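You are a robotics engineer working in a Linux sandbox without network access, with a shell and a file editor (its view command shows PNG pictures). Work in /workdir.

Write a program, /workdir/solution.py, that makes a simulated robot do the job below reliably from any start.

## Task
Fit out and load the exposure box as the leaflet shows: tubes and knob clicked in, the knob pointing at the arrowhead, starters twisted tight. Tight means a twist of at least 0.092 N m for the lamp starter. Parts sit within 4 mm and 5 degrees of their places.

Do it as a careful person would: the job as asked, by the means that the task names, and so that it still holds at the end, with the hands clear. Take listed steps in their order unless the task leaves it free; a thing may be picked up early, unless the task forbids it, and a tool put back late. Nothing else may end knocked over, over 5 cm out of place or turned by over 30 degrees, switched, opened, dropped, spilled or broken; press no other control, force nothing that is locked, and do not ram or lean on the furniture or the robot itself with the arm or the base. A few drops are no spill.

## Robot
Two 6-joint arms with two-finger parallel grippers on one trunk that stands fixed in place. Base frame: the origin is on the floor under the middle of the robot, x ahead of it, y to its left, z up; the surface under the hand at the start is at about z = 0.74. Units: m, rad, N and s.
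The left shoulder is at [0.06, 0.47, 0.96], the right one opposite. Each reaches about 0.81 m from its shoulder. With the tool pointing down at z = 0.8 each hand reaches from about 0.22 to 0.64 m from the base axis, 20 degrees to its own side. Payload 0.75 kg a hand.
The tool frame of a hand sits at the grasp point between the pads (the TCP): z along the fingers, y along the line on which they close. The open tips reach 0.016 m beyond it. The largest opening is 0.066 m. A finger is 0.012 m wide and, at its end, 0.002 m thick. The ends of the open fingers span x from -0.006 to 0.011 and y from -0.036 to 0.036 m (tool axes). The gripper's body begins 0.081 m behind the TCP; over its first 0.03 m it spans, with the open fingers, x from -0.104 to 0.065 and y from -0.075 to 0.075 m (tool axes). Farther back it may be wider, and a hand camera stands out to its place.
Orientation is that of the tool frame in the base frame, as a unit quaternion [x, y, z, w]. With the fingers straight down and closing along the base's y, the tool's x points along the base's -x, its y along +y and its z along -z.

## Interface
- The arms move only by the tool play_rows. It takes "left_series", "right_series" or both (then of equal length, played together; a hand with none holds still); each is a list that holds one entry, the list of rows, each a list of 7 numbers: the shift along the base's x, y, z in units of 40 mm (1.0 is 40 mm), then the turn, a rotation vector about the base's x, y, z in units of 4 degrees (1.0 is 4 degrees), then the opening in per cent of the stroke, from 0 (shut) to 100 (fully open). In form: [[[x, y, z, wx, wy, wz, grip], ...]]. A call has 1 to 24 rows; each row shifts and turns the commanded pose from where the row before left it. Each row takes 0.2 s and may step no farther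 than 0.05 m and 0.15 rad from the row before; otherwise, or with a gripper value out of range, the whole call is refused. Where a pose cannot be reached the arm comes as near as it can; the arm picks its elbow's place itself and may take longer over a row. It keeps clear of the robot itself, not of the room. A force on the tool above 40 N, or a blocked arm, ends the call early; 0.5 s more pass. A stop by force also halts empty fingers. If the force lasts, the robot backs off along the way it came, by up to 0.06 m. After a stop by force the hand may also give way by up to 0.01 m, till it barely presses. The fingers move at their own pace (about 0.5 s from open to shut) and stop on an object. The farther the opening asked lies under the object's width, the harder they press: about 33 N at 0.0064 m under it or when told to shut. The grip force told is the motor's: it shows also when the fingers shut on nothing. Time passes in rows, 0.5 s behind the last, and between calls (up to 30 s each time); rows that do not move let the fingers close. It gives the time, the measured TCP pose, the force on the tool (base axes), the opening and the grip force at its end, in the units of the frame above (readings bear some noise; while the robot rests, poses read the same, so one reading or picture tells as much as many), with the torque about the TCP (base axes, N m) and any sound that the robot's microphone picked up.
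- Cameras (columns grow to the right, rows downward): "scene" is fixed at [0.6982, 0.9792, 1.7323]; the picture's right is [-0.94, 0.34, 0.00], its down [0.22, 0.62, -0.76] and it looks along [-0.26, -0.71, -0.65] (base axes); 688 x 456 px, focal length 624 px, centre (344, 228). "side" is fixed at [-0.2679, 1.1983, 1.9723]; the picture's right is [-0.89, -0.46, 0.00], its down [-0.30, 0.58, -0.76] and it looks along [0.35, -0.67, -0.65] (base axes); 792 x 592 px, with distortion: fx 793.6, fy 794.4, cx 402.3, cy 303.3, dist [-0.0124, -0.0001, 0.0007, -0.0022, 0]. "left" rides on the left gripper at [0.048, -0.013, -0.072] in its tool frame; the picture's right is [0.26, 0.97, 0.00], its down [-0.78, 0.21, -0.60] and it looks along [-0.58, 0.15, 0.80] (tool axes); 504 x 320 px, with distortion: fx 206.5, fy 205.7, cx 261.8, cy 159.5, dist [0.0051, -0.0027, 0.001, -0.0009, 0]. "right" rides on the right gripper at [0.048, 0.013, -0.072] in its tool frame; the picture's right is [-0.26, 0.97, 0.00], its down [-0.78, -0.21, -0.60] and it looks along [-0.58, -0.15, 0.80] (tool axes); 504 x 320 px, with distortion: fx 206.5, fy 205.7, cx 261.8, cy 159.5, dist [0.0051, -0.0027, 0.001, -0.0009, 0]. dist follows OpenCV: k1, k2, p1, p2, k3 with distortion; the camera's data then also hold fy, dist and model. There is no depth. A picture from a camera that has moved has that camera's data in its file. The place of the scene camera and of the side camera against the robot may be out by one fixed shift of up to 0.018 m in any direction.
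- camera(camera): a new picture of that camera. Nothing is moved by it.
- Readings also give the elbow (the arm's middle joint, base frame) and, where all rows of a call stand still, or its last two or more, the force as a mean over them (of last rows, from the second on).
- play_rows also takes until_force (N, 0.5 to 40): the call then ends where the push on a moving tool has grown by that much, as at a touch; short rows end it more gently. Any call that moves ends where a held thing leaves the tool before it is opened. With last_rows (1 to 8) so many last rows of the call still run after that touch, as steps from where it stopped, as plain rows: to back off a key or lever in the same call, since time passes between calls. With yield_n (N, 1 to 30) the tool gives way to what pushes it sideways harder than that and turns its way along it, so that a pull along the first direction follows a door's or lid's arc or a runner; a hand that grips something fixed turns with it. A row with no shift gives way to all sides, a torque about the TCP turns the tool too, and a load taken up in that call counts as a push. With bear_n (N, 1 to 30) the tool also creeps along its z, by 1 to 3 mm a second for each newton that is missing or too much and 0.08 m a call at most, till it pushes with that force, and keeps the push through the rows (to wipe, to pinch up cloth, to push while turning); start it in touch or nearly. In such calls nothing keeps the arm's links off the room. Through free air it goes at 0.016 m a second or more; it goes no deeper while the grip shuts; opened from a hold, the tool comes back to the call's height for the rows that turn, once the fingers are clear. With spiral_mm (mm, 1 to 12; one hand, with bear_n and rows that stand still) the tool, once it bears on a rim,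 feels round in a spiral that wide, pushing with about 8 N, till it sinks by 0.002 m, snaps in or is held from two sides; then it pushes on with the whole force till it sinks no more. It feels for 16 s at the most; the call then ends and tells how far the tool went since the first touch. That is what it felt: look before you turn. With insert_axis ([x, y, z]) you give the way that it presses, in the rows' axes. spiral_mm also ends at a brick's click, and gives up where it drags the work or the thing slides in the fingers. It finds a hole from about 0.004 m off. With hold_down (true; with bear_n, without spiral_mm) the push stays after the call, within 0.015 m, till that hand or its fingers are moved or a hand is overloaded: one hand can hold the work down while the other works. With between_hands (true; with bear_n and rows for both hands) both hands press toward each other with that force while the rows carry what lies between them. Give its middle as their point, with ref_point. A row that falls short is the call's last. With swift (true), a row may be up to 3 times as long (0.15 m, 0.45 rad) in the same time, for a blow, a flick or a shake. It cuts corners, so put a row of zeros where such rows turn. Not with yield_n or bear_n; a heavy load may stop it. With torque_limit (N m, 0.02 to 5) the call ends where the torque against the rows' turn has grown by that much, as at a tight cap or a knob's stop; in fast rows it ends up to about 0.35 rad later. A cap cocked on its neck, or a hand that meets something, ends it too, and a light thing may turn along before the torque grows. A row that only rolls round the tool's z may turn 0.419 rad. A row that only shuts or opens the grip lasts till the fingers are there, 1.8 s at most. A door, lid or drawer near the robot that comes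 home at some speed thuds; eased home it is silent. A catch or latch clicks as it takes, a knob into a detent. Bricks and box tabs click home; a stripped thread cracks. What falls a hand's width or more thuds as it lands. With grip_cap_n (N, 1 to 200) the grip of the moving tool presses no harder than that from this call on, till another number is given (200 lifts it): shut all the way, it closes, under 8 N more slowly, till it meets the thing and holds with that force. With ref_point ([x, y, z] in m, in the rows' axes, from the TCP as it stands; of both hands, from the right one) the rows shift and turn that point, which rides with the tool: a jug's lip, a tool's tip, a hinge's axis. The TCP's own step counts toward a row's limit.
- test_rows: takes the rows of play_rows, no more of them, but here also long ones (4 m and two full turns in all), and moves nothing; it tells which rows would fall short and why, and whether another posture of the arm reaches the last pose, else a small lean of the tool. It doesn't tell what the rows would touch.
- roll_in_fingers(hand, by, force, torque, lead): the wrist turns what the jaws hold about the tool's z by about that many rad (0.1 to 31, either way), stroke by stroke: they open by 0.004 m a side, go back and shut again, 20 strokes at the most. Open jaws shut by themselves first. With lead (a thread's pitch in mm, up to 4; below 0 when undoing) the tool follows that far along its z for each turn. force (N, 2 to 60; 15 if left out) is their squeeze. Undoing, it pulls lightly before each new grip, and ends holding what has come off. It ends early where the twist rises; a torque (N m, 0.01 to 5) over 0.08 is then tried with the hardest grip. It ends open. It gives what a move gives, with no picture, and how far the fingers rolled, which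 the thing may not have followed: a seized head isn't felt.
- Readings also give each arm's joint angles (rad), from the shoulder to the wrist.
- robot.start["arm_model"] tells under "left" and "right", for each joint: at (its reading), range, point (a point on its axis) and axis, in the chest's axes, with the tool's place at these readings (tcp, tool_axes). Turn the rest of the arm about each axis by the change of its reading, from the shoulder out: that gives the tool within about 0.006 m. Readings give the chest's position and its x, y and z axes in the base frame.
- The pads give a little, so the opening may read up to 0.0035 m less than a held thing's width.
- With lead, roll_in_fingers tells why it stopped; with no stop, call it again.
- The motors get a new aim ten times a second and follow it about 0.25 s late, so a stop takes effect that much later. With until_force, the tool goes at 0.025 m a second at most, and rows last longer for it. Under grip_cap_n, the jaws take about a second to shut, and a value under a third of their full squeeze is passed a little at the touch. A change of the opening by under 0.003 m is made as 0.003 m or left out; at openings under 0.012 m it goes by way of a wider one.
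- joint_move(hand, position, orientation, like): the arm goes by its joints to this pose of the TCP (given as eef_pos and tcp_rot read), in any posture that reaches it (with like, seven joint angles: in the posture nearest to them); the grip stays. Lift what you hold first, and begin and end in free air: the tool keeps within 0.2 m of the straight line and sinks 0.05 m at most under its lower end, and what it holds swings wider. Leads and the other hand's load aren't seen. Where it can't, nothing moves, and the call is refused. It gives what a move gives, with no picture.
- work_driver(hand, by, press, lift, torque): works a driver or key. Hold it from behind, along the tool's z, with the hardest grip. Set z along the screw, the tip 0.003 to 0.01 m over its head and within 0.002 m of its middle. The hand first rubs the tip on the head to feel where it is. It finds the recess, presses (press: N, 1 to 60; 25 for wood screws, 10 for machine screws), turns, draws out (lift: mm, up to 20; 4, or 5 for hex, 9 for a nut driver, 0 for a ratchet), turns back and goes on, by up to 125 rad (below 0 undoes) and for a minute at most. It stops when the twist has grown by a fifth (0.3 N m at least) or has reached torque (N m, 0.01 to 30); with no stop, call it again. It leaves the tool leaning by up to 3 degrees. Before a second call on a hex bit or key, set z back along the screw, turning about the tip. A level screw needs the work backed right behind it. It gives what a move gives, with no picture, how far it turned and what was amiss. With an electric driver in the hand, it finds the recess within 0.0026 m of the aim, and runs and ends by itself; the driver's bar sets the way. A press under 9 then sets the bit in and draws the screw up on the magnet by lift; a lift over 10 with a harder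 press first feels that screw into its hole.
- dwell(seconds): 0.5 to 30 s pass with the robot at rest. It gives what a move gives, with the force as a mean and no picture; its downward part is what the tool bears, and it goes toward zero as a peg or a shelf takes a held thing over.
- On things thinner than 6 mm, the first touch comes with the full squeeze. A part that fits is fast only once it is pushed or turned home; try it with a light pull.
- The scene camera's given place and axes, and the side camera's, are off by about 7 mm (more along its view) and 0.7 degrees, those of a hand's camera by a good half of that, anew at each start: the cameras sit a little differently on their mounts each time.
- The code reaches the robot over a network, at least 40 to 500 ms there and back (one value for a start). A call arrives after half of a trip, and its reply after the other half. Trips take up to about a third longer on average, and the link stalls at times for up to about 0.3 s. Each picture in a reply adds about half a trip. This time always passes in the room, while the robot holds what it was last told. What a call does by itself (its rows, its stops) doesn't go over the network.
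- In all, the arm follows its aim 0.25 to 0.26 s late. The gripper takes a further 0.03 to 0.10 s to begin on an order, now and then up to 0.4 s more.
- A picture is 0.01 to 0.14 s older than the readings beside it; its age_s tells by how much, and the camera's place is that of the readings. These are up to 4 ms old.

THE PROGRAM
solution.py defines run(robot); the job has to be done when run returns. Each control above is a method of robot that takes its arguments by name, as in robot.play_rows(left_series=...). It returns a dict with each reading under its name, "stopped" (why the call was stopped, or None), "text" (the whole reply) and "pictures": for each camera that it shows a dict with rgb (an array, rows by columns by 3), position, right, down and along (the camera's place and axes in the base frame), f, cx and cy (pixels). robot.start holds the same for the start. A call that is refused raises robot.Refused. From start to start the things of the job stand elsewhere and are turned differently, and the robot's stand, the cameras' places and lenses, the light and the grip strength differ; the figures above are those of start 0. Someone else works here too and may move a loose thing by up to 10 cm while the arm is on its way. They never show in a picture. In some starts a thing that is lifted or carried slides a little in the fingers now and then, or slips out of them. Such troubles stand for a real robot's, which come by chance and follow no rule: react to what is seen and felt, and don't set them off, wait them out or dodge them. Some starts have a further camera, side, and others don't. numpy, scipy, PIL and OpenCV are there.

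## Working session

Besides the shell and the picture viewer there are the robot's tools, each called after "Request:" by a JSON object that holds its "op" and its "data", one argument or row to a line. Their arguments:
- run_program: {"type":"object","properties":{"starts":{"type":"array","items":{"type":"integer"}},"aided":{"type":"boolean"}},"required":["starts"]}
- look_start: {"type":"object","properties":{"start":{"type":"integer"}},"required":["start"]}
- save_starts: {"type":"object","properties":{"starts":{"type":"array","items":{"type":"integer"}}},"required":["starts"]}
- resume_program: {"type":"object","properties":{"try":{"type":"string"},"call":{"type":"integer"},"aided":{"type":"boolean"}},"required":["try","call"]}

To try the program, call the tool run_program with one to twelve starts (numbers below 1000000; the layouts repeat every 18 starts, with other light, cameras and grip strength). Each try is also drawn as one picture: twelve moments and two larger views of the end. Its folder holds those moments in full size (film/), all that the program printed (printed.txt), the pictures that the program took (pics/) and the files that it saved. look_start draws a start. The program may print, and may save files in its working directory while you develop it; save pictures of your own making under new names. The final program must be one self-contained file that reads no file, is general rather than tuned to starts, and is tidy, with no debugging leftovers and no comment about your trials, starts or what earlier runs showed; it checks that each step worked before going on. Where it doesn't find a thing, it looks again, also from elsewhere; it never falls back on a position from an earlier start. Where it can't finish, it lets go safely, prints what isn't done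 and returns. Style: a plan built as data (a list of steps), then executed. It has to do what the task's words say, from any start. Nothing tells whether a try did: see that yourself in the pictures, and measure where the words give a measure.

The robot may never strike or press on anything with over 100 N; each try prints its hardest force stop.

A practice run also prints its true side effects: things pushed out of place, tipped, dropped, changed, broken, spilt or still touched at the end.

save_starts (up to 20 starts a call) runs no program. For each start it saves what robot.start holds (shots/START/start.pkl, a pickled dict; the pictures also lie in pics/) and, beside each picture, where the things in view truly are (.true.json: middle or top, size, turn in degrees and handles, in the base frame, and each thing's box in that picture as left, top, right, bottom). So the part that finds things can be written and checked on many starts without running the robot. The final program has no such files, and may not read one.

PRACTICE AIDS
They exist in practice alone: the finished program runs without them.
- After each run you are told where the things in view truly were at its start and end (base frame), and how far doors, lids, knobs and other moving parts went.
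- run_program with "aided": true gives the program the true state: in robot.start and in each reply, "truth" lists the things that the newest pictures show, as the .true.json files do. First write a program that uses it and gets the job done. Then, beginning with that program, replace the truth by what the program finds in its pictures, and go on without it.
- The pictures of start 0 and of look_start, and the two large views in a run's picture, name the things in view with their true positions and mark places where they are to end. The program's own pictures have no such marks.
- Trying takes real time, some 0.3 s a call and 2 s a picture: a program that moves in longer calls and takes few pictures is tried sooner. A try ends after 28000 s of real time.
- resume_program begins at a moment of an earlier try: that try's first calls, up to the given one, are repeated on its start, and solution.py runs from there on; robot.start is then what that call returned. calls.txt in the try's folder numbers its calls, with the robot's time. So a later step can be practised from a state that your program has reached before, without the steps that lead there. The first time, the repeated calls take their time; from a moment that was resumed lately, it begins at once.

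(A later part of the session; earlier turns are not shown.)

```bash
cd /workdir; cat src/10_geometry.py src/20_shapes.py
```

```text
"""Fits out and loads the exposure box.

Lengths are in mm and angles in rad. Poses are 4x4 matrices in the room frame, which has the axes of the
robot's base and its origin at the height of the table top.
"""
import re
from dataclasses import dataclass
from functools import lru_cache
from itertools import product

import cv2
import numpy as np
from scipy.optimize import least_squares, linprog
from scipy.spatial.transform import Rotation

# ---------------------------------------------------------------------------------------------------------------
# Geometry and kinematics
# ---------------------------------------------------------------------------------------------------------------

DEG = np.pi / 180
X, Y, Z = range(3)
UP = np.array([0.0, 0.0, 1.0])
ON_THE_LEVEL = np.array([1, 1, 0, 0, 0, 1])
TABLE_HEIGHT = 740.0

UPPER_ARM, FOREARM, WRIST_TO_TCP, ELBOW_SET = 305.94, 300.0, 199.7, np.arctan2(60, 300)
JOINT_LOW = np.array([-2.9, -1.7, 0.40, -2.9, 0.2, -2.95])
JOINT_HIGH = np.array([2.9, 1.2, 2.95, 2.9, 2.1, 2.95])


def shift(x=0.0, y=0.0, z=0.0):
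    """Translation; like turn, it gives a stack of poses for array arguments."""
    offset = np.stack(np.broadcast_arrays(x, y, z), -1)
    pose = np.tile(np.eye(4), offset.shape[:-1] + (1, 1))
    pose[..., :3, 3] = offset
    return pose


def turn(axis, angle):
    angle = np.asarray(angle, float)
    i, j = (axis + 1) % 3, (axis + 2) % 3
    pose = np.tile(np.eye(4), angle.shape + (1, 1))
    pose[..., i, i] = pose[..., j, j] = np.cos(angle)
    pose[..., j, i], pose[..., i, j] = np.sin(angle), -np.sin(angle)
    return pose


def lifted(pose, height):
    return shift(z=height) @ pose


def inverse(pose):
    return np.linalg.inv(pose)


def place(pose):
    return pose[..., :3, 3]


def transform(pose, points):
    return np.asarray(points, float) @ np.swapaxes(pose[..., :3, :3], -1, -2) + place(pose)[..., None, :]


def from_vector(vector):
    """Pose from a shift and a rotation vector."""
    pose = shift(*vector[:3])
    pose[:3, :3] = Rotation.from_rotvec(vector[3:]).as_matrix()
    return pose


def to_vector(pose):
    return np.concatenate([place(pose), Rotation.from_matrix(pose[..., :3, :3]).as_rotvec()], -1)


def difference(goal, pose):
    """Shift and rotation vector, in the room's axes, that take pose to goal."""
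    vector = to_vector(goal @ inverse(pose))
    vector[..., :3] = place(goal) - place(pose)
    return vector


def displaced(pose, vector):
    """The reverse of difference."""
    return shift(*place(pose)) @ from_vector(vector) @ shift(*-place(pose)) @ pose


def norm(vector):
    return np.linalg.norm(vector, axis=-1)


def unit(vector):
    return vector / np.maximum(norm(vector), 1e-9)[..., None]


def angle_between(a, b):
    return np.arccos(np.clip((unit(a) * unit(b)).sum(-1), -1, 1))


def circle(count):
    return np.arange(count) * 2 * np.pi / count


def combine(first, second):
    """Every product of a pose of the first stack with one of the second."""
    return (first.reshape(-1, 1, 4, 4) @ second.reshape(1, -1, 4, 4)).reshape(-1, 4, 4)


def forward(joints):
    """Pose of the tool in the shoulder's frame."""
    q = np.moveaxis(joints, -1, 0)
    return (turn(Z, q[0]) @ turn(Y, q[1] + ELBOW_SET) @ shift(z=UPPER_ARM) @ turn(Y, q[2] - ELBOW_SET)
            @ shift(z=FOREARM) @ turn(Z, q[3]) @ turn(Y, q[4]) @ turn(Z, q[5]) @ shift(z=WRIST_TO_TCP))


def backward(pose):
    """Joints for a tool pose in the shoulder's frame; beyond reach they come out with the elbow straight."""
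    wrist = place(pose) - WRIST_TO_TCP * pose[..., :3, Z]
    span = np.minimum(norm(wrist), UPPER_ARM + FOREARM)
    yaw = np.arctan2(wrist[..., Y], wrist[..., X])
    pitch = np.arctan2(norm(wrist[..., :2]), wrist[..., Z])
    skew = UPPER_ARM ** 2 - FOREARM ** 2
    upper = pitch - np.arccos(np.clip((span ** 2 + skew) / (2 * UPPER_ARM * span), -1, 1)) - ELBOW_SET
    fore = pitch + np.arccos(np.clip((span ** 2 - skew) / (2 * FOREARM * span), -1, 1))
    rest = turn(Y, -fore) @ turn(Z, -yaw) @ pose
    return np.stack([yaw, upper, fore - upper, np.arctan2(rest[..., Y, Z], rest[..., X, Z]),
                     np.arccos(np.clip(rest[..., Z, Z], -1, 1)), np.arctan2(rest[..., Z, Y], -rest[..., Z, X])], -1)


def joint_margin(joints):
    return np.minimum(joints - JOINT_LOW, JOINT_HIGH - joints).min(-1)


def jacobian(joints):
    return difference(forward(joints + 1e-6 * np.eye(6)), forward(joints)).T / 1e-6


DOWN, LYING = turn(Y, np.pi), turn(Y, np.pi / 2)
NO_TURN, HALF_TURNS = turn(Z, circle(1)), turn(Z, circle(2))
# ---------------------------------------------------------------------------------------------------------------
# Models of the things
# ---------------------------------------------------------------------------------------------------------------


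class Shape:
    """Coloured blocks (xs, ys, zs, colour) and rods along z (x, y, radius, zs, colour)."""

    def __init__(self, blocks=(), rods=(), step=3.0):
        spans = np.sort(np.array([block[:3] for block in blocks], float).reshape(-1, 3, 2))
        self.low, self.high = spans[..., 0], spans[..., 1]
        self.rods = np.array([(x, y, r, *zs) for x, y, r, zs, _ in rods], float).reshape(-1, 5)
        self.colours = np.array([solid[-1] for solid in (*blocks, *rods)] + ['none'])
        self.step = step
        points, tangents = [], []
        for span, axis, i, j in product(spans, range(3), (0, 1), (0, 1)):
            run = self.spread(*span[axis])
            edge = np.tile(np.roll([0, span[(axis + 1) % 3, i], span[(axis + 2) % 3, j]], axis), (len(run), 1))
            edge[:, axis] = run
            points.append(edge)
            tangents.append(np.tile(np.eye(3)[axis], (len(run), 1)))
        for x, y, radius, bottom, top in self.rods:
            angles = circle(int(9 * radius / step) + 4)
            for z in (bottom, top) if top - bottom > 1 else (top,):
                points.append(np.c_[x + radius * np.cos(angles), y + radius * np.sin(angles), z + 0 * angles])
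                tangents.append(np.c_[-np.sin(angles), np.cos(angles), 0 * angles])
        self.points, self.tangents = np.vstack(points), np.vstack(tangents)
        self.corners = np.array(list(product(*zip(self.points.min(0), self.points.max(0)))))
        self.middle = self.corners.mean(0)
        self.radius = norm(self.points - self.middle).max()

    def spread(self, low, high):
        count = int((high - low) / self.step + 0.5)
        return low + (np.arange(count) + 0.5) * (high - low) / max(count, 1)

    def edges(self, eye):
        """Points and tangents along all edges, with the rods' outlines as seen from the eye."""
        points, tangents = [self.points], [self.tangents]
        for (x, y, radius, bottom, top), side in product(self.rods, (-1, 1)):
            away = eye[:2] - (x, y)
            angle = np.arctan2(away[Y], away[X]) + side * np.arccos(radius / max(radius, norm(away)))
            run = np.outer(self.spread(bottom, top), UP)
            points.append(run + (x + radius * np.cos(angle), y + radius * np.sin(angle), 0))
            tangents.append(0 * run + UP)
        return np.vstack(points), np.vstack(tangents)

    def cast(self, eye, rays):
        """Depth, colour and face of the first surface on each ray."""
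        rays = np.where(np.abs(rays) < 1e-9, 1e-9, rays)
        a, b = (self.low - eye) / rays[:, None], (self.high - eye) / rays[:, None]
        entries = np.minimum(a, b)
        enter, leave, faces = [entries.max(2)], [np.maximum(a, b).min(2)], [entries.argmax(2)]
        away, square = eye[:2] - self.rods[:, :2], (rays[:, :2] ** 2).sum(1)[:, None]
        closest = -(rays[:, :2] @ away.T) / square
        chord = np.sqrt(np.maximum(closest ** 2 - ((away ** 2).sum(1) - self.rods[:, 2] ** 2) / square, 0))
        a, b = (self.rods[:, 3] - eye[Z]) / rays[:, 2:], (self.rods[:, 4] - eye[Z]) / rays[:, 2:]
        enter = np.hstack(enter + [np.maximum(closest - chord, np.minimum(a, b))])
        leave = np.hstack(leave + [np.minimum(closest + chord, np.maximum(a, b))])
        faces = np.hstack(faces + [np.where(np.minimum(a, b) > closest - chord, Z, 3)])
        depths = np.where((enter < leave) & (enter > 0), enter, 1e6)
        rows, first = np.arange(len(rays)), depths.argmin(1)
        missed = depths[rows, first] == 1e6
        return depths[rows, first], self.colours[np.where(missed, -1, first)], np.where(missed, -1, faces[rows, first])

    def distance(self, points):
        """Signed distance of the points from the surface."""
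        points = points[:, None]
        blocks = np.maximum(self.low - points, points - self.high)
        rods = np.stack([norm(points[..., :2] - self.rods[:, :2]) - self.rods[:, 2],
                         np.maximum(self.rods[:, 3] - points[..., Z], points[..., Z] - self.rods[:, 4])], -1)
        return np.hstack([norm(np.maximum(out, 0)) + np.minimum(out.max(2), 0) for out in (blocks, rods)]).min(1)


def mirrored(xs, ys, zs, colour, axis, about=0.0):
    spans = [xs, ys, zs]
    spans[axis] = [2 * about - value for value in spans[axis]]
    return [(xs, ys, zs, colour), (*spans, colour)]


def frame_bars(half_x, half_y, bar, zs, colour):
    return (mirrored((half_x - bar, half_x), (-half_y, half_y), zs, colour, X)
            + mirrored((bar - half_x, half_x - bar), (half_y - bar, half_y), zs, colour, Y))


WELL_Y, FLOOR_Z, PANEL_Z, LEDGE_Z, RIM_Z = 49.0, 8.8, 34.5, 46.0, 51.4
CLIP_XS, SOCKET_XS, SOCKET_Y, SHAFT = (-42.0, 0.0, 42.0), (-35.0, 10.0, 55.0), -93.0, (-58.0, -134.0)
PANE_Z, PIN_Y = 5.0, 42.0
SUN, SUN_RADIUS = (12.0, 0.0, PANE_Z), 11.0
PAD_HANDLE = ((-24.5, 24.5), (-7, 7), (21, 50), 'brown')
PAD_PINS = [(0, y, 3.5, (21, 50), 'steel') for y in (-PIN_Y, PIN_Y)]


def box_shape():
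    """The origin is under the middle of the box; the panel is at its -y end and the arrowhead points along x."""
    half = [((-68, 68), (143, 159), (0, LEDGE_Z), 'teal'), ((-84, 84), (154, 159), (LEDGE_Z, RIM_Z), 'teal')]
    half += mirrored((79, 84), (89, 154), (LEDGE_Z, RIM_Z), 'teal', X)
    for x in CLIP_XS:
        half += [((x - 11.3, x + 11.3), (117.8, 126.4), (FLOOR_Z, 30.7), 'white'),
                 ((x - 9, x + 9), (107, 117), (FLOOR_Z, 13), 'white')]
        half += mirrored((x + 8.5, x + 10.3), (107, 117), (FLOOR_Z, 22.4), 'white', X, x)
    blocks = [((-84, 84), (-159, -61), (0, PANEL_Z), 'teal'), ((-68, 68), (-45, 143), (0, FLOOR_Z), 'steel')]
    blocks += mirrored((68, 84), (-61, 159), (0, LEDGE_Z), 'teal', X)
    blocks += [block for solid in half for block in mirrored(*solid, Y, WELL_Y)]
    rods = [(*SHAFT, 3, (PANEL_Z, PANEL_Z + 10), 'steel')]
    for x in SOCKET_XS:
        rods += [(x, SOCKET_Y, 14.5, (PANEL_Z, PANEL_Z + 0.5), 'white'),
                 (x, SOCKET_Y, 10.8, (PANEL_Z, PANEL_Z + 0.51), 'teal')]
    return Shape(blocks, rods, step=4.0)


SHAPES = {
    'box': box_shape(),
    'leaflet': Shape([((-1, 0), (-210, 210), (0, 328), 'paper')], step=12.0),
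    'stand': Shape([((-300, 170), (-750, 750), (0, 78), 'dark')],
                   [(60, y, 75, (80, 260), 'dark') for y in (-470, 470)], step=50.0),
    'tube': Shape(rods=[(0, 0, 7.9, (-68, -58), 'steel'), (0, 0, 7.9, (-58, 58), 'lilac'),
                        (0, 0, 7.9, (58, 68), 'steel')], step=2.0),
    'starter': Shape(rods=[(0, 0, 10.5, (-17.5, 6), 'plastic'), (0, 0, 10.5, (6, 12), 'green'),
                           (0, 0, 10.5, (12, 17.5), 'plastic')], step=1.5),
    'knob': Shape([((0.5, 14), (-1.6, 1.6), (16, 16.8), 'plastic')],
                  [(0, 0, 15, (0, 15), 'black'), (0, 0, 14, (15, 16), 'black')], step=1.5),
    'glass': Shape(frame_bars(78, 104, 10, (0, 17.9), 'mirror') + frame_bars(78, 104, 10, (17.9, 18), 'metal')
                   + [((-68, 68), (-94, 94), (0, PANE_Z), 'pane')],
                   [(*SUN[:2], SUN_RADIUS, (PANE_Z, PANE_Z + 0.1), 'dark')]),
    'screen': Shape(frame_bars(63.5, 89.5, 18, (0, 28), 'wood') + [((-45.5, 45.5), (-71.5, 71.5), (0, 3), 'pink')]),
    'pad': Shape([((-43, 43), (-69, 69), (0, 11), 'dark'), ((-43, 43), (-69, 69), (11, 21), 'ply'), PAD_HANDLE],
                 PAD_PINS),
    'weight': Shape(rods=[(0, 0, 22, (0, 20), 'red'), (0, 0, 4.5, (-0.01, 0), 'hole'),
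                          (0, 0, 4.5, (20, 20.01), 'hole')], step=2.0),
}
# What is fitted of a held thing whose other edges are easily mistaken for mirror images or for what lies behind it.
LANDMARKS = {
    'glass': Shape(mirrored((68, 78), (-104, 104), (17.9, 18), 'metal', X),
                   [(*SUN[:2], SUN_RADIUS, (PANE_Z, PANE_Z + 0.1), 'black')], step=1.5),
    'pad': Shape([((-43, 43), (-69, 69), (20.9, 21), 'ply'), PAD_HANDLE], PAD_PINS, step=1.5),
}


def glass_print():
    """Points on the pane, and how dark its print is around each: a sun with rays, two waves and a word."""
    x, y = np.meshgrid(np.arange(-40, 40, 0.4), np.arange(-36, 36, 0.4))
    radius, angle = np.hypot(x - SUN[X], y), np.arctan2(y, x - SUN[X]) / DEG
    rays = (np.abs(radius - 19.2) < 3.8) & (np.abs(angle) < 110) & (np.abs(angle % 25 - 12.5) > 8.9)
    waves = (np.abs(np.abs(x + 7.7 - 1.6 * np.cos((y - 6) / 3.07)) - 3.4) < 1.1) & (np.abs(y) < 30.5)
    word = (np.abs(x + 25) < 8) & (np.abs(y) < 23.5)
    ink = cv2.GaussianBlur((rays | waves | (radius < SUN_RADIUS)) + 0.6 * word, (0, 0), 3)
    return place(shift(x, y, PANE_Z))[::5, ::5].reshape(-1, 3), ink[::5, ::5].ravel()


PRINT_POINTS, PRINT_INK = glass_print()


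@dataclass(eq=False)
class Thing:
    kind: str
    pose: np.ndarray
    fitted: bool = False
    doubt: float = np.inf
    fallen: bool = False

    @property
    def shape(self):
        return SHAPES[self.kind]

    @property
    def middle(self):
        return transform(self.pose, [self.shape.middle])[0]

    def heights(self, spots, side=1, far=5e4):
        """The height of its top (side 1) or underside (side -1) at these spots; beside it, far the other way."""
        eye = np.r_[spots[:, :2].mean(0), side * far]
        rays = (spots * (1, 1, 0) - eye) / far @ self.pose[:3, :3]
        return side * (far - self.shape.cast(transform(inverse(self.pose), [eye])[0], rays)[0])


# Outline of the +y finger in the tool frame, with y counted from its pad.
FINGER_TIP = np.array([[8.3, 0.4, 17.2], [-1.5, 0.0, 15.4]])
FINGER_WAIST = np.array([[15.6, 17.6, -20.0], [-14.3, 3.5, -20.0]])
FINGER_ROOT = np.array([[20.0, 27.0, -45.0], [20.0, 6.0, -50.0], [-26.0, 6.5, -55.0], [-26.0, 27.0, -55.0]])
KNUCKLE = np.array([[26 + 7.5 * np.cos(a), y, -55 + 7.5 * np.sin(a)] for a in circle(12) for y in (6, 24)]
                   + [[x, y, -64] for x in (-30, 28) for y in (6, 24)])


def on_finger(points, gap, side):
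    return (points + (0, gap / 2, 0)) * (1, side, 1)


def hand_spheres(gap):
    """Centres and radii of spheres that stand for the hand, in the tool frame."""
    finger = np.array([(x, y, z) for z in (16, 10, 3, -5, -14, -24, -36, -50)
                       for x in np.linspace(0.36 * z - 7.5, 11.7 - 0.2 * z, 3) for y in (0, 9.2 - 0.43 * z)])
    fingers = [(*point, 0) for side in (-1, 1) for point in on_finger(finger, gap, side)]
    body = [(x, y, -96, 20) for x in np.linspace(-89, 50, 7) for y in np.linspace(-60, 60, 6)]
    camera_and_rails = [(x, side * y, z, r) for x, y, z, r in ((55, 13, -78, 27), (0, 62, -72, 15)) for side in (-1, 1)]
    spheres = np.array(fingers + body + camera_and_rails + [(0, 0, -145, 50), (0, 0, -200, 50)], float)
    return spheres[:, :3], spheres[:, 3]
```

```bash
cd /workdir; cat src/30_vision.py src/40_arm.py
```

```text
# ---------------------------------------------------------------------------------------------------------------
# Vision
# ---------------------------------------------------------------------------------------------------------------

# Mean and spread of log(red / green), log(blue / green) and log(green).
HUES = {
    'teal': ((-0.37, 0.08, 4.35), (0.13, 0.07, 0.65)),
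    'table': ((0.17, -0.22, 4.75), (0.055, 0.06, 0.5)),
    'white': ((0.01, -0.055, 5.25), (0.06, 0.055, 0.35)),
    'grey': ((-0.02, -0.06, 4.65), (0.08, 0.07, 0.3)),
    'olive': ((0.01, -0.165, 4.65), (0.035, 0.035, 0.3)),
    'dark': ((0.0, -0.05, 3.7), (0.1, 0.09, 0.4)),
    'wood': ((0.2, -0.43, 4.9), (0.07, 0.1, 0.6)),
    'brown': ((0.43, -0.42, 4.5), (0.09, 0.14, 0.6)),
    'red': ((1.0, -0.16, 4.2), (0.24, 0.09, 0.7)),
    'pink': ((0.66, 0.31, 4.5), (0.19, 0.11, 0.7)),
    'lilac': ((0.04, 0.19, 5.1), (0.06, 0.07, 0.6)),
    'green': ((-0.6, -0.38, 4.7), (0.27, 0.16, 0.7)),
}
FINGER_HUE = (0.005, -0.08, 3.5)
BLENDS = {
    'metal': {'white': 1, 'grey': 1},
    'steel': {'metal': 1, 'olive': 1},
    'paper': {'steel': 1},
    'plastic': {'steel': 1},
    'pane': {'olive': 1, 'grey': 0.7, 'lilac': 0.7, 'white': 0.6, 'teal': 0.6, 'dark': 0.6},
    'mirror': {'table': 0.5, 'metal': 0.5, 'dark': 0.5, 'brown': 0.5, 'wood': 0.5, 'olive': 0.3},
    'black': {'dark': 1, 'grey': 1, 'olive': 0.5},
    'hole': {'red': 1, 'dark': 1, 'steel': 1},
    'ply': {'wood': 1, 'table': 0.5},
}


def sample(image, pixels):
    grid = np.asarray(pixels, np.float32)
    if grid.ndim == 2:
        return sample(image, grid[:, None])[:, 0]
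    return cv2.remap(image, grid[..., 0], grid[..., 1], cv2.INTER_LINEAR, borderMode=cv2.BORDER_CONSTANT)


class View:
    """An undistorted picture, the pose of its camera and a mask of what the hand leaves free."""

    def __init__(self, picture, pose, cast=np.zeros(3)):
        self.pose, self.cast, self.joints = pose, cast, None
        self.focal = np.array([picture['f'], picture.get('fy', picture['f'])])
        self.centre = np.array([picture['cx'], picture['cy']])
        self.size = np.array(picture['rgb'].shape[1::-1])
        matrix = np.array([[self.focal[0], 0, self.centre[0]], [0, self.focal[1], self.centre[1]], [0, 0, 1]])
        maps = cv2.initUndistortRectifyMap(matrix, np.array(picture.get('dist', np.zeros(5)), float), None, matrix,
                                           tuple(self.size), cv2.CV_32FC1)
        self.rgb = cv2.remap(picture['rgb'].astype(np.float32), *maps, cv2.INTER_CUBIC, None, cv2.BORDER_REPLICATE)
        self.smooth = cv2.GaussianBlur(self.rgb, (0, 0), 0.6) / 210
        self.free = np.zeros(self.rgb.shape[:2], np.float32)
        self.free[2:-2, 2:-2] = 1

    def features(self):
        red, green, blue = cv2.split(np.log(np.maximum(cv2.GaussianBlur(self.rgb, (0, 0), 0.8), 0) + 4))
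        return red - green, blue - green, green

    def own_cast(self):
        """How far the hues are off in this picture: roughly by the grey fingers, then by the table if it shows."""
        features = np.stack(self.features(), -1)[::4, ::4]
        cast = np.median(features[(self.free[::4, ::4] < 0.5) & (features[..., 2] < 4.4)], 0) - FINGER_HUE
        for window in 0.09, 0.07, 0.07:
            offsets = features - HUES['table'][0]
            table = (np.abs(offsets - cast) < (window, window, 0.6)).all(-1)
            if table.mean() > 0.1:
                cast = np.median(offsets[table], 0)
        return cast

    @lru_cache(maxsize=2)
    def hues(self):
        features = [feature - float(offset) for feature, offset in zip(self.features(), self.cast)]
        odds = {name: np.exp(-0.5 * sum(((f - m) / s) ** 2 for f, m, s in zip(features, *hue)))
                for name, hue in HUES.items()}
        total = sum(odds.values()) + 0.005
        return {name: value / total for name, value in odds.items()}

    @lru_cache(maxsize=30)
    def colour(self, name):
        """For each pixel, the chance that it has this colour."""
        if name in BLENDS:
            return sum(share * self.colour(part) for part, share in BLENDS[name].items())
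        return self.hues()[name]

    def pixels(self, local):
        return local[..., :2] / np.maximum(local[..., 2:], 1.0) * self.focal + self.centre

    def project(self, points):
        return self.pixels(transform(inverse(self.pose), points))

    def rays(self, pixels):
        return np.c_[(pixels - self.centre) / self.focal, np.ones(len(pixels))]

    def on_level(self, pixels, height):
        """Where the pixels' rays meet a level plane."""
        rays = self.rays(pixels) @ self.pose[:3, :3].T
        return place(self.pose) + rays * ((height - self.pose[Z, 3]) / np.minimum(rays[:, 2:], -1e-3))

    def cover(self, local, margin=3):
        """Masks the convex hull of points in the camera's frame."""
        hull = cv2.convexHull(np.clip(self.pixels(local), -4000, 4000).astype(np.int32))
        cv2.fillConvexPoly(self.free, hull, 0)
        cv2.polylines(self.free, [hull], True, 0, 2 * margin)

    def hidden(self, local, others):
        """Which of these points in the camera's frame lie behind one of the other things."""
        hidden = np.zeros(len(local), bool)
        for other in others:
            to_other = inverse(other.pose) @ self.pose
            middle, towards = transform(inverse(to_other), [other.shape.middle])[0], unit(local)
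            near = np.flatnonzero(norm(np.cross(towards, middle)) < other.shape.radius)
            if len(near):
                depths = other.shape.cast(place(to_other), towards[near] @ to_other[:3, :3].T)[0]
                hidden[near] |= depths < norm(local[near]) - 2
        return hidden


def visible_edges(view, shape, pose, others):
    """The shape's edge points that show in the picture, their normals there and the colours on both sides."""
    to_camera = inverse(view.pose) @ pose
    eye = place(inverse(to_camera))
    points, tangents = shape.edges(eye)
    local = transform(to_camera, points)
    keep = (local[:, Z] > 15) & (sample(view.free, view.pixels(local)) > 0.9)
    keep[keep] = ~view.hidden(local[keep], others)
    points, local, pixels = points[keep], local[keep], view.pixels(local[keep])
    normals = unit(view.pixels(local + 0.1 * tangents[keep] @ to_camera[:3, :3].T) - pixels) @ [[0, 1], [-1, 0]]
    (depth_a, colour_a, face_a), (depth_b, colour_b, face_b) = (
        shape.cast(eye, view.rays(pixels + side * normals) @ to_camera[:3, :3]) for side in (-0.15, 0.15))
    keep = ((np.abs(np.minimum(depth_a, depth_b) - local[:, Z]) < 2.5)
            & ((colour_a != colour_b) | (face_a != face_b) | (np.abs(depth_a - depth_b) > 3)))
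    return points[keep], pixels[keep], normals[keep], colour_a[keep], colour_b[keep]


def nearest_edges(view, pixels, normals, before, after, reach):
    """Seeks along each normal for a step between the two colours; gives its pixel and a weight."""
    steps = np.arange(-reach - 2, reach + 2.1, 0.5)
    lines = pixels[:, None] + steps[:, None] * normals[:, None]
    profile = sum(sample(view.smooth, lines + side * normals[:, None, ::-1] * (1, -1)) for side in (-1, 0, 1)) / 3
    slope, steps = norm(profile[:, 5:-3] - profile[:, 3:-5]), steps[4:-4]
    free = sample(view.free, lines)
    trust = free[:, :-8] * free[:, 8:]
    for name in {*before, *after} - {'none'}:
        chance = sample(view.colour(name), lines)
        ahead, behind = chance[:, :-8], chance[:, 8:]
        for own, other, here, there in (before, after, ahead, behind), (after, before, behind, ahead):
            trust[own == name] *= 0.1 + here[own == name]
            outline = (own == name) & (other == 'none')
            trust[outline] *= 1.1 - there[outline]
    peak = (slope >= np.roll(slope, 1, 1)) & (slope >= np.roll(slope, -1, 1))
    peak[:, [0, -1]] = False
    merit = peak * np.minimum(slope, 0.1) ** 0.7 * trust * np.exp(-(steps / reach) ** 2)
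    rows, best = np.arange(len(pixels)), np.clip(merit.argmax(1), 1, len(steps) - 2)
    left, top, right = (slope[rows, best + k] for k in (-1, 0, 1))
    offset = steps[best] + np.clip(0.25 * (left - right) / np.minimum(left - 2 * top + right, -1e-6), -0.5, 0.5)
    weight = np.minimum(top / 0.04, 1) * np.minimum(trust[rows, best], 1) * peak[rows, best]
    return pixels + offset[:, None] * normals, weight * ((before != after) | (reach < 5))


def edge_slopes(view, points, normals, frame):
    """How many pixels each edge point moves along its normal as its thing shifts and turns in the frame."""
    local, to_frame = transform(inverse(view.pose), points), inverse(frame)
    pull = normals * view.focal / local[:, 2:]
    pull = np.c_[pull, -(pull * local[:, :2]).sum(1) / local[:, Z]] @ (to_frame @ view.pose)[:3, :3].T
    return np.c_[pull, np.cross(transform(to_frame, points), pull)]


def adjust(view, points, goals, normals, weights, pose, prior, reach):
    """Moves a pose so that its points fall on the edges. The prior is (pose, frame, spread in that frame)."""
    expected, frame, spread = prior
    to_frame, stiffness = inverse(frame), np.diag(1 / np.asarray(spread, float) ** 2)
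    for stage in range(5):
        placed = transform(pose, points)
        misses, slopes = ((goals - view.project(placed)) * normals).sum(1), edge_slopes(view, placed, normals, frame)
        scale = max(0.6, reach / (3 + stage))
        weighted = slopes.T * weights / (1 + (misses / scale) ** 2) ** 2 / (2 * scale) ** 2
        drift = to_vector(to_frame @ pose @ inverse(expected) @ frame)
        step = np.linalg.solve(weighted @ slopes + stiffness, weighted @ misses - stiffness @ drift)
        pose = frame @ from_vector(step) @ to_frame @ pose
    return pose, np.abs(misses)


def fit(view, shape, pose, spread, frame=None, others=(), reaches=(8, 5, 3, 2.5)):
    """Fits the shape's edges to the picture; gives the pose and how well each of its visible edge points was met."""
    prior = pose, shift(*transform(pose, [shape.middle])[0]) if frame is None else frame, spread
    for reach in reaches:
        points, pixels, normals, before, after = visible_edges(view, shape, pose, others)
        if len(points) < 15:
            return prior[0], np.zeros(1)
        goals, weights = nearest_edges(view, pixels, normals, before, after, reach)
        pose, misses = adjust(view, points, goals, normals, weights, pose, prior, reach)
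    return pose, weights * (misses < 1)


def agreement(view, shape, pose, offsets=np.zeros((1, 3)), others=(), grid=24):
    """How well the picture has the shape's colours (-1 to 1, 0 where unseen), for each offset of the pose.

    Also gives the share of the shape that is in sight.
    """
    to_camera = inverse(view.pose) @ pose
    local = transform(to_camera, shape.points[::3])
    outline = np.clip(view.pixels(local), -0.5 * view.size, 1.5 * view.size)
    low, high = outline.min(0), outline.max(0)
    border = 0.12 * (high - low) + 2
    pixels = np.stack(np.meshgrid(*np.linspace(low - border, high + border, grid).T), -1).reshape(-1, 2)
    rays = view.rays(pixels)
    depths, colours, _ = shape.cast(place(inverse(to_camera)), rays @ to_camera[:3, :3])
    hit = colours != 'none'
    if hit.sum() < 8:
        return np.zeros(len(offsets)), 0.0
    fringe = cv2.dilate(hit.reshape(grid, grid).astype(np.uint8), np.ones((3, 3))).ravel() > hit
    points = rays * np.where(hit, depths, np.median(depths[hit]))[:, None]
    used = hit | fringe
    points, colours = points[used], colours[used]
    moved = view.pixels(points + (offsets @ view.pose[:3, :3])[:, None])
    seen = sample(view.free, moved) * ~view.hidden(points, others)
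    names, counts = np.unique(colours[colours != 'none'], return_counts=True)
    outside, total = colours == 'none', 0
    stray = np.zeros(seen[:, outside].shape)
    for name, count in zip(names, counts):
        chance = sample(view.colour(name), moved)
        total = total + ((2 * chance - 1) * seen)[:, colours == name].mean(1) * count ** 0.5
        stray = np.maximum(stray, chance[:, outside] * (count > 0.25 * counts.max()))
    around = ((1 - 2 * stray) * seen[:, outside]).sum(1) / max(outside.sum(), 1)
    return 0.7 * total / (counts ** 0.5).sum() + 0.3 * around, seen[len(offsets) // 2, ~outside].mean()


def best_match(view, shape, poses, reach, count=7, others=()):
    """Slides each pose over its level within the reach; gives the best agreement and its pose."""
    offsets = np.array([(x, y, 0) for x, y in product(np.linspace(-reach, reach, count), repeat=2)])
    scores = np.array([agreement(view, shape, pose, offsets, others)[0] for pose in poses])
    which, where = np.unravel_index(scores.argmax(), scores.shape)
    return scores.max(), shift(*offsets[where]) @ poses[which]


def blobs(view, colour, height, areas, known=()):
    """Middles of the patches of a colour, known things left out, whose area on that level lies in a range."""
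    patches = (view.colour(colour) * view.free > 0.5).astype(np.uint8)
    patches[patches > 0] = ~view.hidden(2000 * view.rays(np.argwhere(patches)[:, ::-1]), known)
    patches = cv2.morphologyEx(patches, cv2.MORPH_CLOSE, np.ones((3, 3)))
    _, labels, stats, _ = cv2.connectedComponentsWithStats(patches)
    found = []
    for label in np.flatnonzero(stats[1:, cv2.CC_STAT_AREA] >= 8) + 1:
        pixels = np.argwhere(labels == label)[:, ::-1].astype(float)
        points = view.on_level(pixels, height)
        depths = (points - place(view.pose)) @ view.pose[:3, Z]
        area = depths ** 3 / view.focal.prod() / abs(view.pose[Z, 3] - height)
        if areas[0] < area.sum() < areas[1] and depths.min() < 700:
            found.append(area @ points / area.sum())
    return found


def fit_fingers(view, gap, prior):
    """Fits the fingers' edges; gives the tool's pose in the frame that the view's pose is in."""
    lines = [(FINGER_TIP[0], FINGER_WAIST[0], np.linspace(0.06, 0.8, 14), -1),
             (FINGER_TIP[1], FINGER_WAIST[1], np.linspace(0.08, 0.95, 14), 1),
             (FINGER_TIP[0], FINGER_TIP[1], np.linspace(0.3, 0.7, 3), 1)]
    points, ahead = (np.vstack([on_finger(start + np.outer(run + lead * sense * side, end - start), gap, side)
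                                for side in (-1, 1) for start, end, run, sense in lines]) for lead in (0, 0.01))
    light = np.log(view.smooth.mean(2) + 0.1)

    def outline(pose):
        pixels = view.project(transform(pose, points))
        return pixels, unit(view.project(transform(pose, ahead)) - pixels) @ [[0, 1], [-1, 0]]

    across, along = np.linspace(-15, 15, 25), np.linspace(-30, 30, 25)
    poses = combine(view.pose @ shift(*np.meshgrid(across, across, along)), inverse(view.pose) @ prior[0])
    pixels, normals = outline(poses)
    inside, outside = (sample(light, pixels + side * normals) for side in (-3, 3))
    pose = poses[(np.clip(outside - inside, -0.2, 0.4) * (inside < np.log(0.6))).mean(1).argmax()]
    for reach in (6, 4, 3, 2):
        pixels, normals = outline(pose)
        steps = np.arange(-reach - 1, reach + 1.1, 0.25)
        profile = sample(light, pixels[:, None] + steps[:, None] * normals[:, None])
        slope = (profile[:, 4:] - profile[:, :-4]) * (profile[:, :-4] < np.log(0.6))
        best = slope.argmax(1)
        weights = np.clip(slope.max(1) / 0.1, 0, 1) * (best > 0) * (best < slope.shape[1] - 1)
        goals = pixels + steps[2:-2][best, None] * normals
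        pose, misses = adjust(view, points, goals, normals, 4 * weights, pose, prior, reach)
    return pose, (weights * (misses < 0.8)).mean()
# ---------------------------------------------------------------------------------------------------------------
# One arm with its hand and camera
# ---------------------------------------------------------------------------------------------------------------

FULL_GAP = 66.0
ENCODER_STEP = 0.00153
STIFFNESS = np.array([155, 280, 320, 40, 125, 15]) * 1000.0
FRICTION = np.array([2, 8.5, 2.5, 1.5, 3.5, 3.3]) / 1000
WEIGHTS = {'hand': 17.0, 'glass': 4.4, 'screen': 1.0, 'pad': 1.2, 'weight': 2.2}
HAND_MIDDLE = np.array([0, 0, -130.0])
MOST_LOAD = 12200.0
# The robot keeps these spheres of the hand (x, y, z, radius) clear of the edge (x, z) of its own stand.
GUARDED = np.array([(x, side * y, z, radius) for side in (-1, 1) for x, y, z, radius in (
    (3, 33, 9, 14), (1, 35, -21, 25), (1, 37, -50, 37), (-3, 51, -86, 34), (-99, 12, -113, 20), (58, 17, -82, 10),
    (0, 0, -154, 45), (0, 0, -193, 42))], float)
STAND_EDGE = np.array([174.0, 91.0])
NO_PUSH, SAGGING = np.zeros(3), np.array([0, 1, 1, 0, 0, 0])


class Failure(Exception):
    """The job can't go on."""


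class Setback(Failure):
    """A step went wrong in a way that another attempt may mend."""


class Arm:
    """Moves the true tool frame, making up for the joints' zero errors and friction."""

    def __init__(self, robot, side):
        self.robot, self.side = robot, side
        self.outward = 1 if side == 'left' else -1
        self.mirror = np.array([-1, 1, 1, -1, 1, -1]) if side == 'left' else np.ones(6)
        shoulder = np.add(robot.start['chest position'], robot.start['arm_model'][side]['point'][1])
        self.told_base = self.base = shift(*(1000 * shoulder - TABLE_HEIGHT * UP))
        self.zero, self.sightings = np.zeros(6), []
        self.held, self.grasp, self.source, self.clicked, self.fast = None, None, None, False, False
        self.read(robot.start)
        self.aim, self.opening = self.joints, self.gap
        picture = robot.start['pictures'][side]
        camera = shift(*(1000 * np.array(picture['position']) - TABLE_HEIGHT * UP))
        camera[:3, :3] = Rotation.from_matrix(np.c_[picture['right'], picture['down'], picture['along']]).as_matrix()
        self.told_mount = self.mount = inverse(self.pose()) @ camera
        self.mounts, self.casts = [], []

    def read(self, reply):
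        self.joints = np.delete(reply[f'{self.side}_joint angles'], 2) * self.mirror
        self.gap = 1000 * reply[f'{self.side}_finger_gap']
        self.force = np.array(reply[f'{self.side}_contact_force'])
        self.torque = np.array(reply[f'{self.side}_wrist_torque'])
        for sound in re.findall('snap|pop', ' '.join(re.findall('^heard.*', reply.get('text', ''), re.MULTILINE))):
            self.clicked = self.fast = sound == 'snap'
        return reply

    def pose(self, joints=None):
        return self.base @ forward((self.joints if joints is None else joints) + self.zero)

    def solve(self, pose):
        return backward(inverse(self.base) @ pose) - self.zero

    def command(self, aims, **options):
        """Plays rows through the given joint commands."""
        rows, last = [], self.aim
        for aim in aims:
            step = difference(forward(aim), forward(last))
            count = int(max(norm(step[:3]) / 44, norm(step[3:]) / 0.135)) + 1
            poses = forward(np.linspace(last, aim, count + 1))
            steps = difference(poses[1:], poses[:-1]) / np.repeat([40, 4 * DEG], 3)
            rows += [[*step.tolist(), 100 * min(self.opening / FULL_GAP, 1)] for step in steps]
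            last = aim
        self.aim = last
        for first in range(0, len(rows), 24):
            reply = self.read(self.robot.play_rows(**{f'{self.side}_series': [rows[first:first + 24]]}, **options))
            if reply['stopped'] or 'out of reach' in reply['text']:
                self.aim = self.joints + bool(reply['stopped']) * self.leads(self.joints, SAGGING, NO_PUSH)
                break
        return reply

    def leads(self, joints, ways, push):
        """How far the commands must lead joints that move these ways (1, 0, -1) while the tool pushes."""
        slopes = jacobian(joints + self.zero)
        burdens = [(WEIGHTS['hand'], HAND_MIDDLE)]
        if self.held:
            burdens.append((WEIGHTS.get(self.held.kind, 0), place(self.held.pose)))
        sag = sum(weight * (slopes[Z] + np.cross(slopes[3:].T, self.pose(joints)[:3, :3] @ point)[:, Z])
                  for weight, point in burdens) / STIFFNESS
        load = push @ slopes[:3] / STIFFNESS
        ways = np.where(np.abs(load) > FRICTION, np.sign(load), ways)
        return sag + load + ways * (FRICTION + 0.37 * np.abs(sag + load))

    def overload(self, tools, kind, points):
        """By how many mm the tool is too far out for the shoulder to lift a thing that is at these points."""
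        hand, load = (norm((spots - place(self.base))[..., :2])
                      for spots in (place(tools @ shift(*HAND_MIDDLE)), points))
        weight = WEIGHTS.get(kind, 0)
        return (WEIGHTS['hand'] * hand + weight * load - MOST_LOAD) / (WEIGHTS['hand'] + weight)

    def stand_margin(self, tools):
        """By how many mm the hand is farther from the stand than the robot demands."""
        centres = transform(self.told_base @ forward(self.solve(tools)), GUARDED[:, :3])
        return (norm(np.maximum(centres[..., [X, Z]] - STAND_EDGE, 0)) - GUARDED[:, 3]).min(-1)

    def drive(self, path, push=NO_PUSH, touching=False, **options):
        """Leads the joints along a path, a row for each entry. In free air it learns where the command stands."""
        last, ways, aims = self.joints, np.zeros(6), []
        for share, joints in zip(np.arange(1, len(path) + 1) / len(path), path):
            moving = np.abs(joints - last) > 0.65 * ENCODER_STEP
            ways, last = np.where(moving, np.sign(joints - last), ways), np.where(moving, joints, last)
            aims.append(last + self.leads(last, ways, share * push))
        reply = self.command(aims + aims[-1:], **options)
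        if not (touching or push.any() or reply['stopped']):
            miss = difference(forward(self.joints), forward(last))
            self.aim = self.aim + (self.joints - last) * 0.7 / max(1, norm(miss[:3]) / 15, norm(miss[3:]) / 0.05)
        return reply

    def glide(self, pose, pace=12.0, **options):
        """Moves the tool in a straight line, by pace mm a row."""
        start = self.pose()
        change = difference(pose, start)
        count = int(max(norm(change[:3]) / pace, norm(change[3:]) / 0.1)) + 1
        poses = np.array([displaced(start, change * share) for share in np.arange(1, count + 1) / count])
        return self.drive(self.solve(poses), **options)

    def nudge(self, step, point):
        """Shifts a point of the tool's frame by a short step, with the wrist's joints alone."""
        slopes = jacobian(self.joints + self.zero)
        slopes[:3] += np.cross(slopes[3:].T, self.pose()[:3, :3] @ point).T
        weights = np.array([1, 1, 1, 25, 25, 100])
        change = np.linalg.lstsq(weights[:, None] * slopes[:, 3:], weights * step, rcond=0.02)[0]
        self.drive([self.joints + np.r_[0, 0, 0, change]])

    def settle(self, pose, point=np.zeros(3), tolerance=0.8):
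        """Brings a point of the tool's frame to its place in the pose, or right above it if it rests on something."""
        for attempt in range(6):
            error = difference(pose @ shift(*point), self.pose() @ shift(*point))
            if attempt and error[Z] < 0:
                pose, error[Z] = shift(z=-error[Z]) @ pose, 0
            if norm(error[:3]) > 3.5 or norm(error[3:]) > 0.03:
                self.glide(pose)
            elif norm(error[[0, 1, 5]] * (1, 1, 70)) > tolerance:
                self.nudge(error * (1, 1, 0, 1, 1, 1), point)
            else:
                break

    def relax(self):
        """Stops pushing."""
        self.glide(self.pose(), touching=True)

    def grip(self, opening, **options):
        self.opening = opening
        return self.command([self.aim], **options)

    def view(self):
        picture = self.robot.camera(camera=self.side)['pictures'][self.side]
        view = View(picture, self.pose() @ self.mount)
        view.joints = self.joints
        if len(self.mounts) < 14 and self.gap > FULL_GAP - 3:
            self.measure_mount(view)
        to_camera = inverse(self.mount)
        for side, part in product((-1, 1), (np.vstack([FINGER_TIP, FINGER_WAIST, FINGER_ROOT]), KNUCKLE)):
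            view.cover(transform(to_camera, on_finger(part, self.gap, side)))
        if len(self.casts) < 18:
            self.casts.append(view.own_cast())
        view.cast = np.median(self.casts, 0)
        return view

    def measure_mount(self, view):
        """Finds how the camera sits on the hand from where the fingers show."""
        view.pose = self.told_mount
        tool, share = fit_fingers(view, self.gap, (np.eye(4), self.told_mount, (6, 6, 12, 0.01, 0.01, 0.01)))
        self.mounts.append((share, difference(inverse(tool) @ self.told_mount, self.told_mount)))
        best = sorted(self.mounts, key=lambda mount: -mount[0])[:len(self.mounts) // 3 + 1]
        self.mount = displaced(self.told_mount, np.median([error for _, error in best], 0))
        view.pose = self.pose() @ self.mount
```

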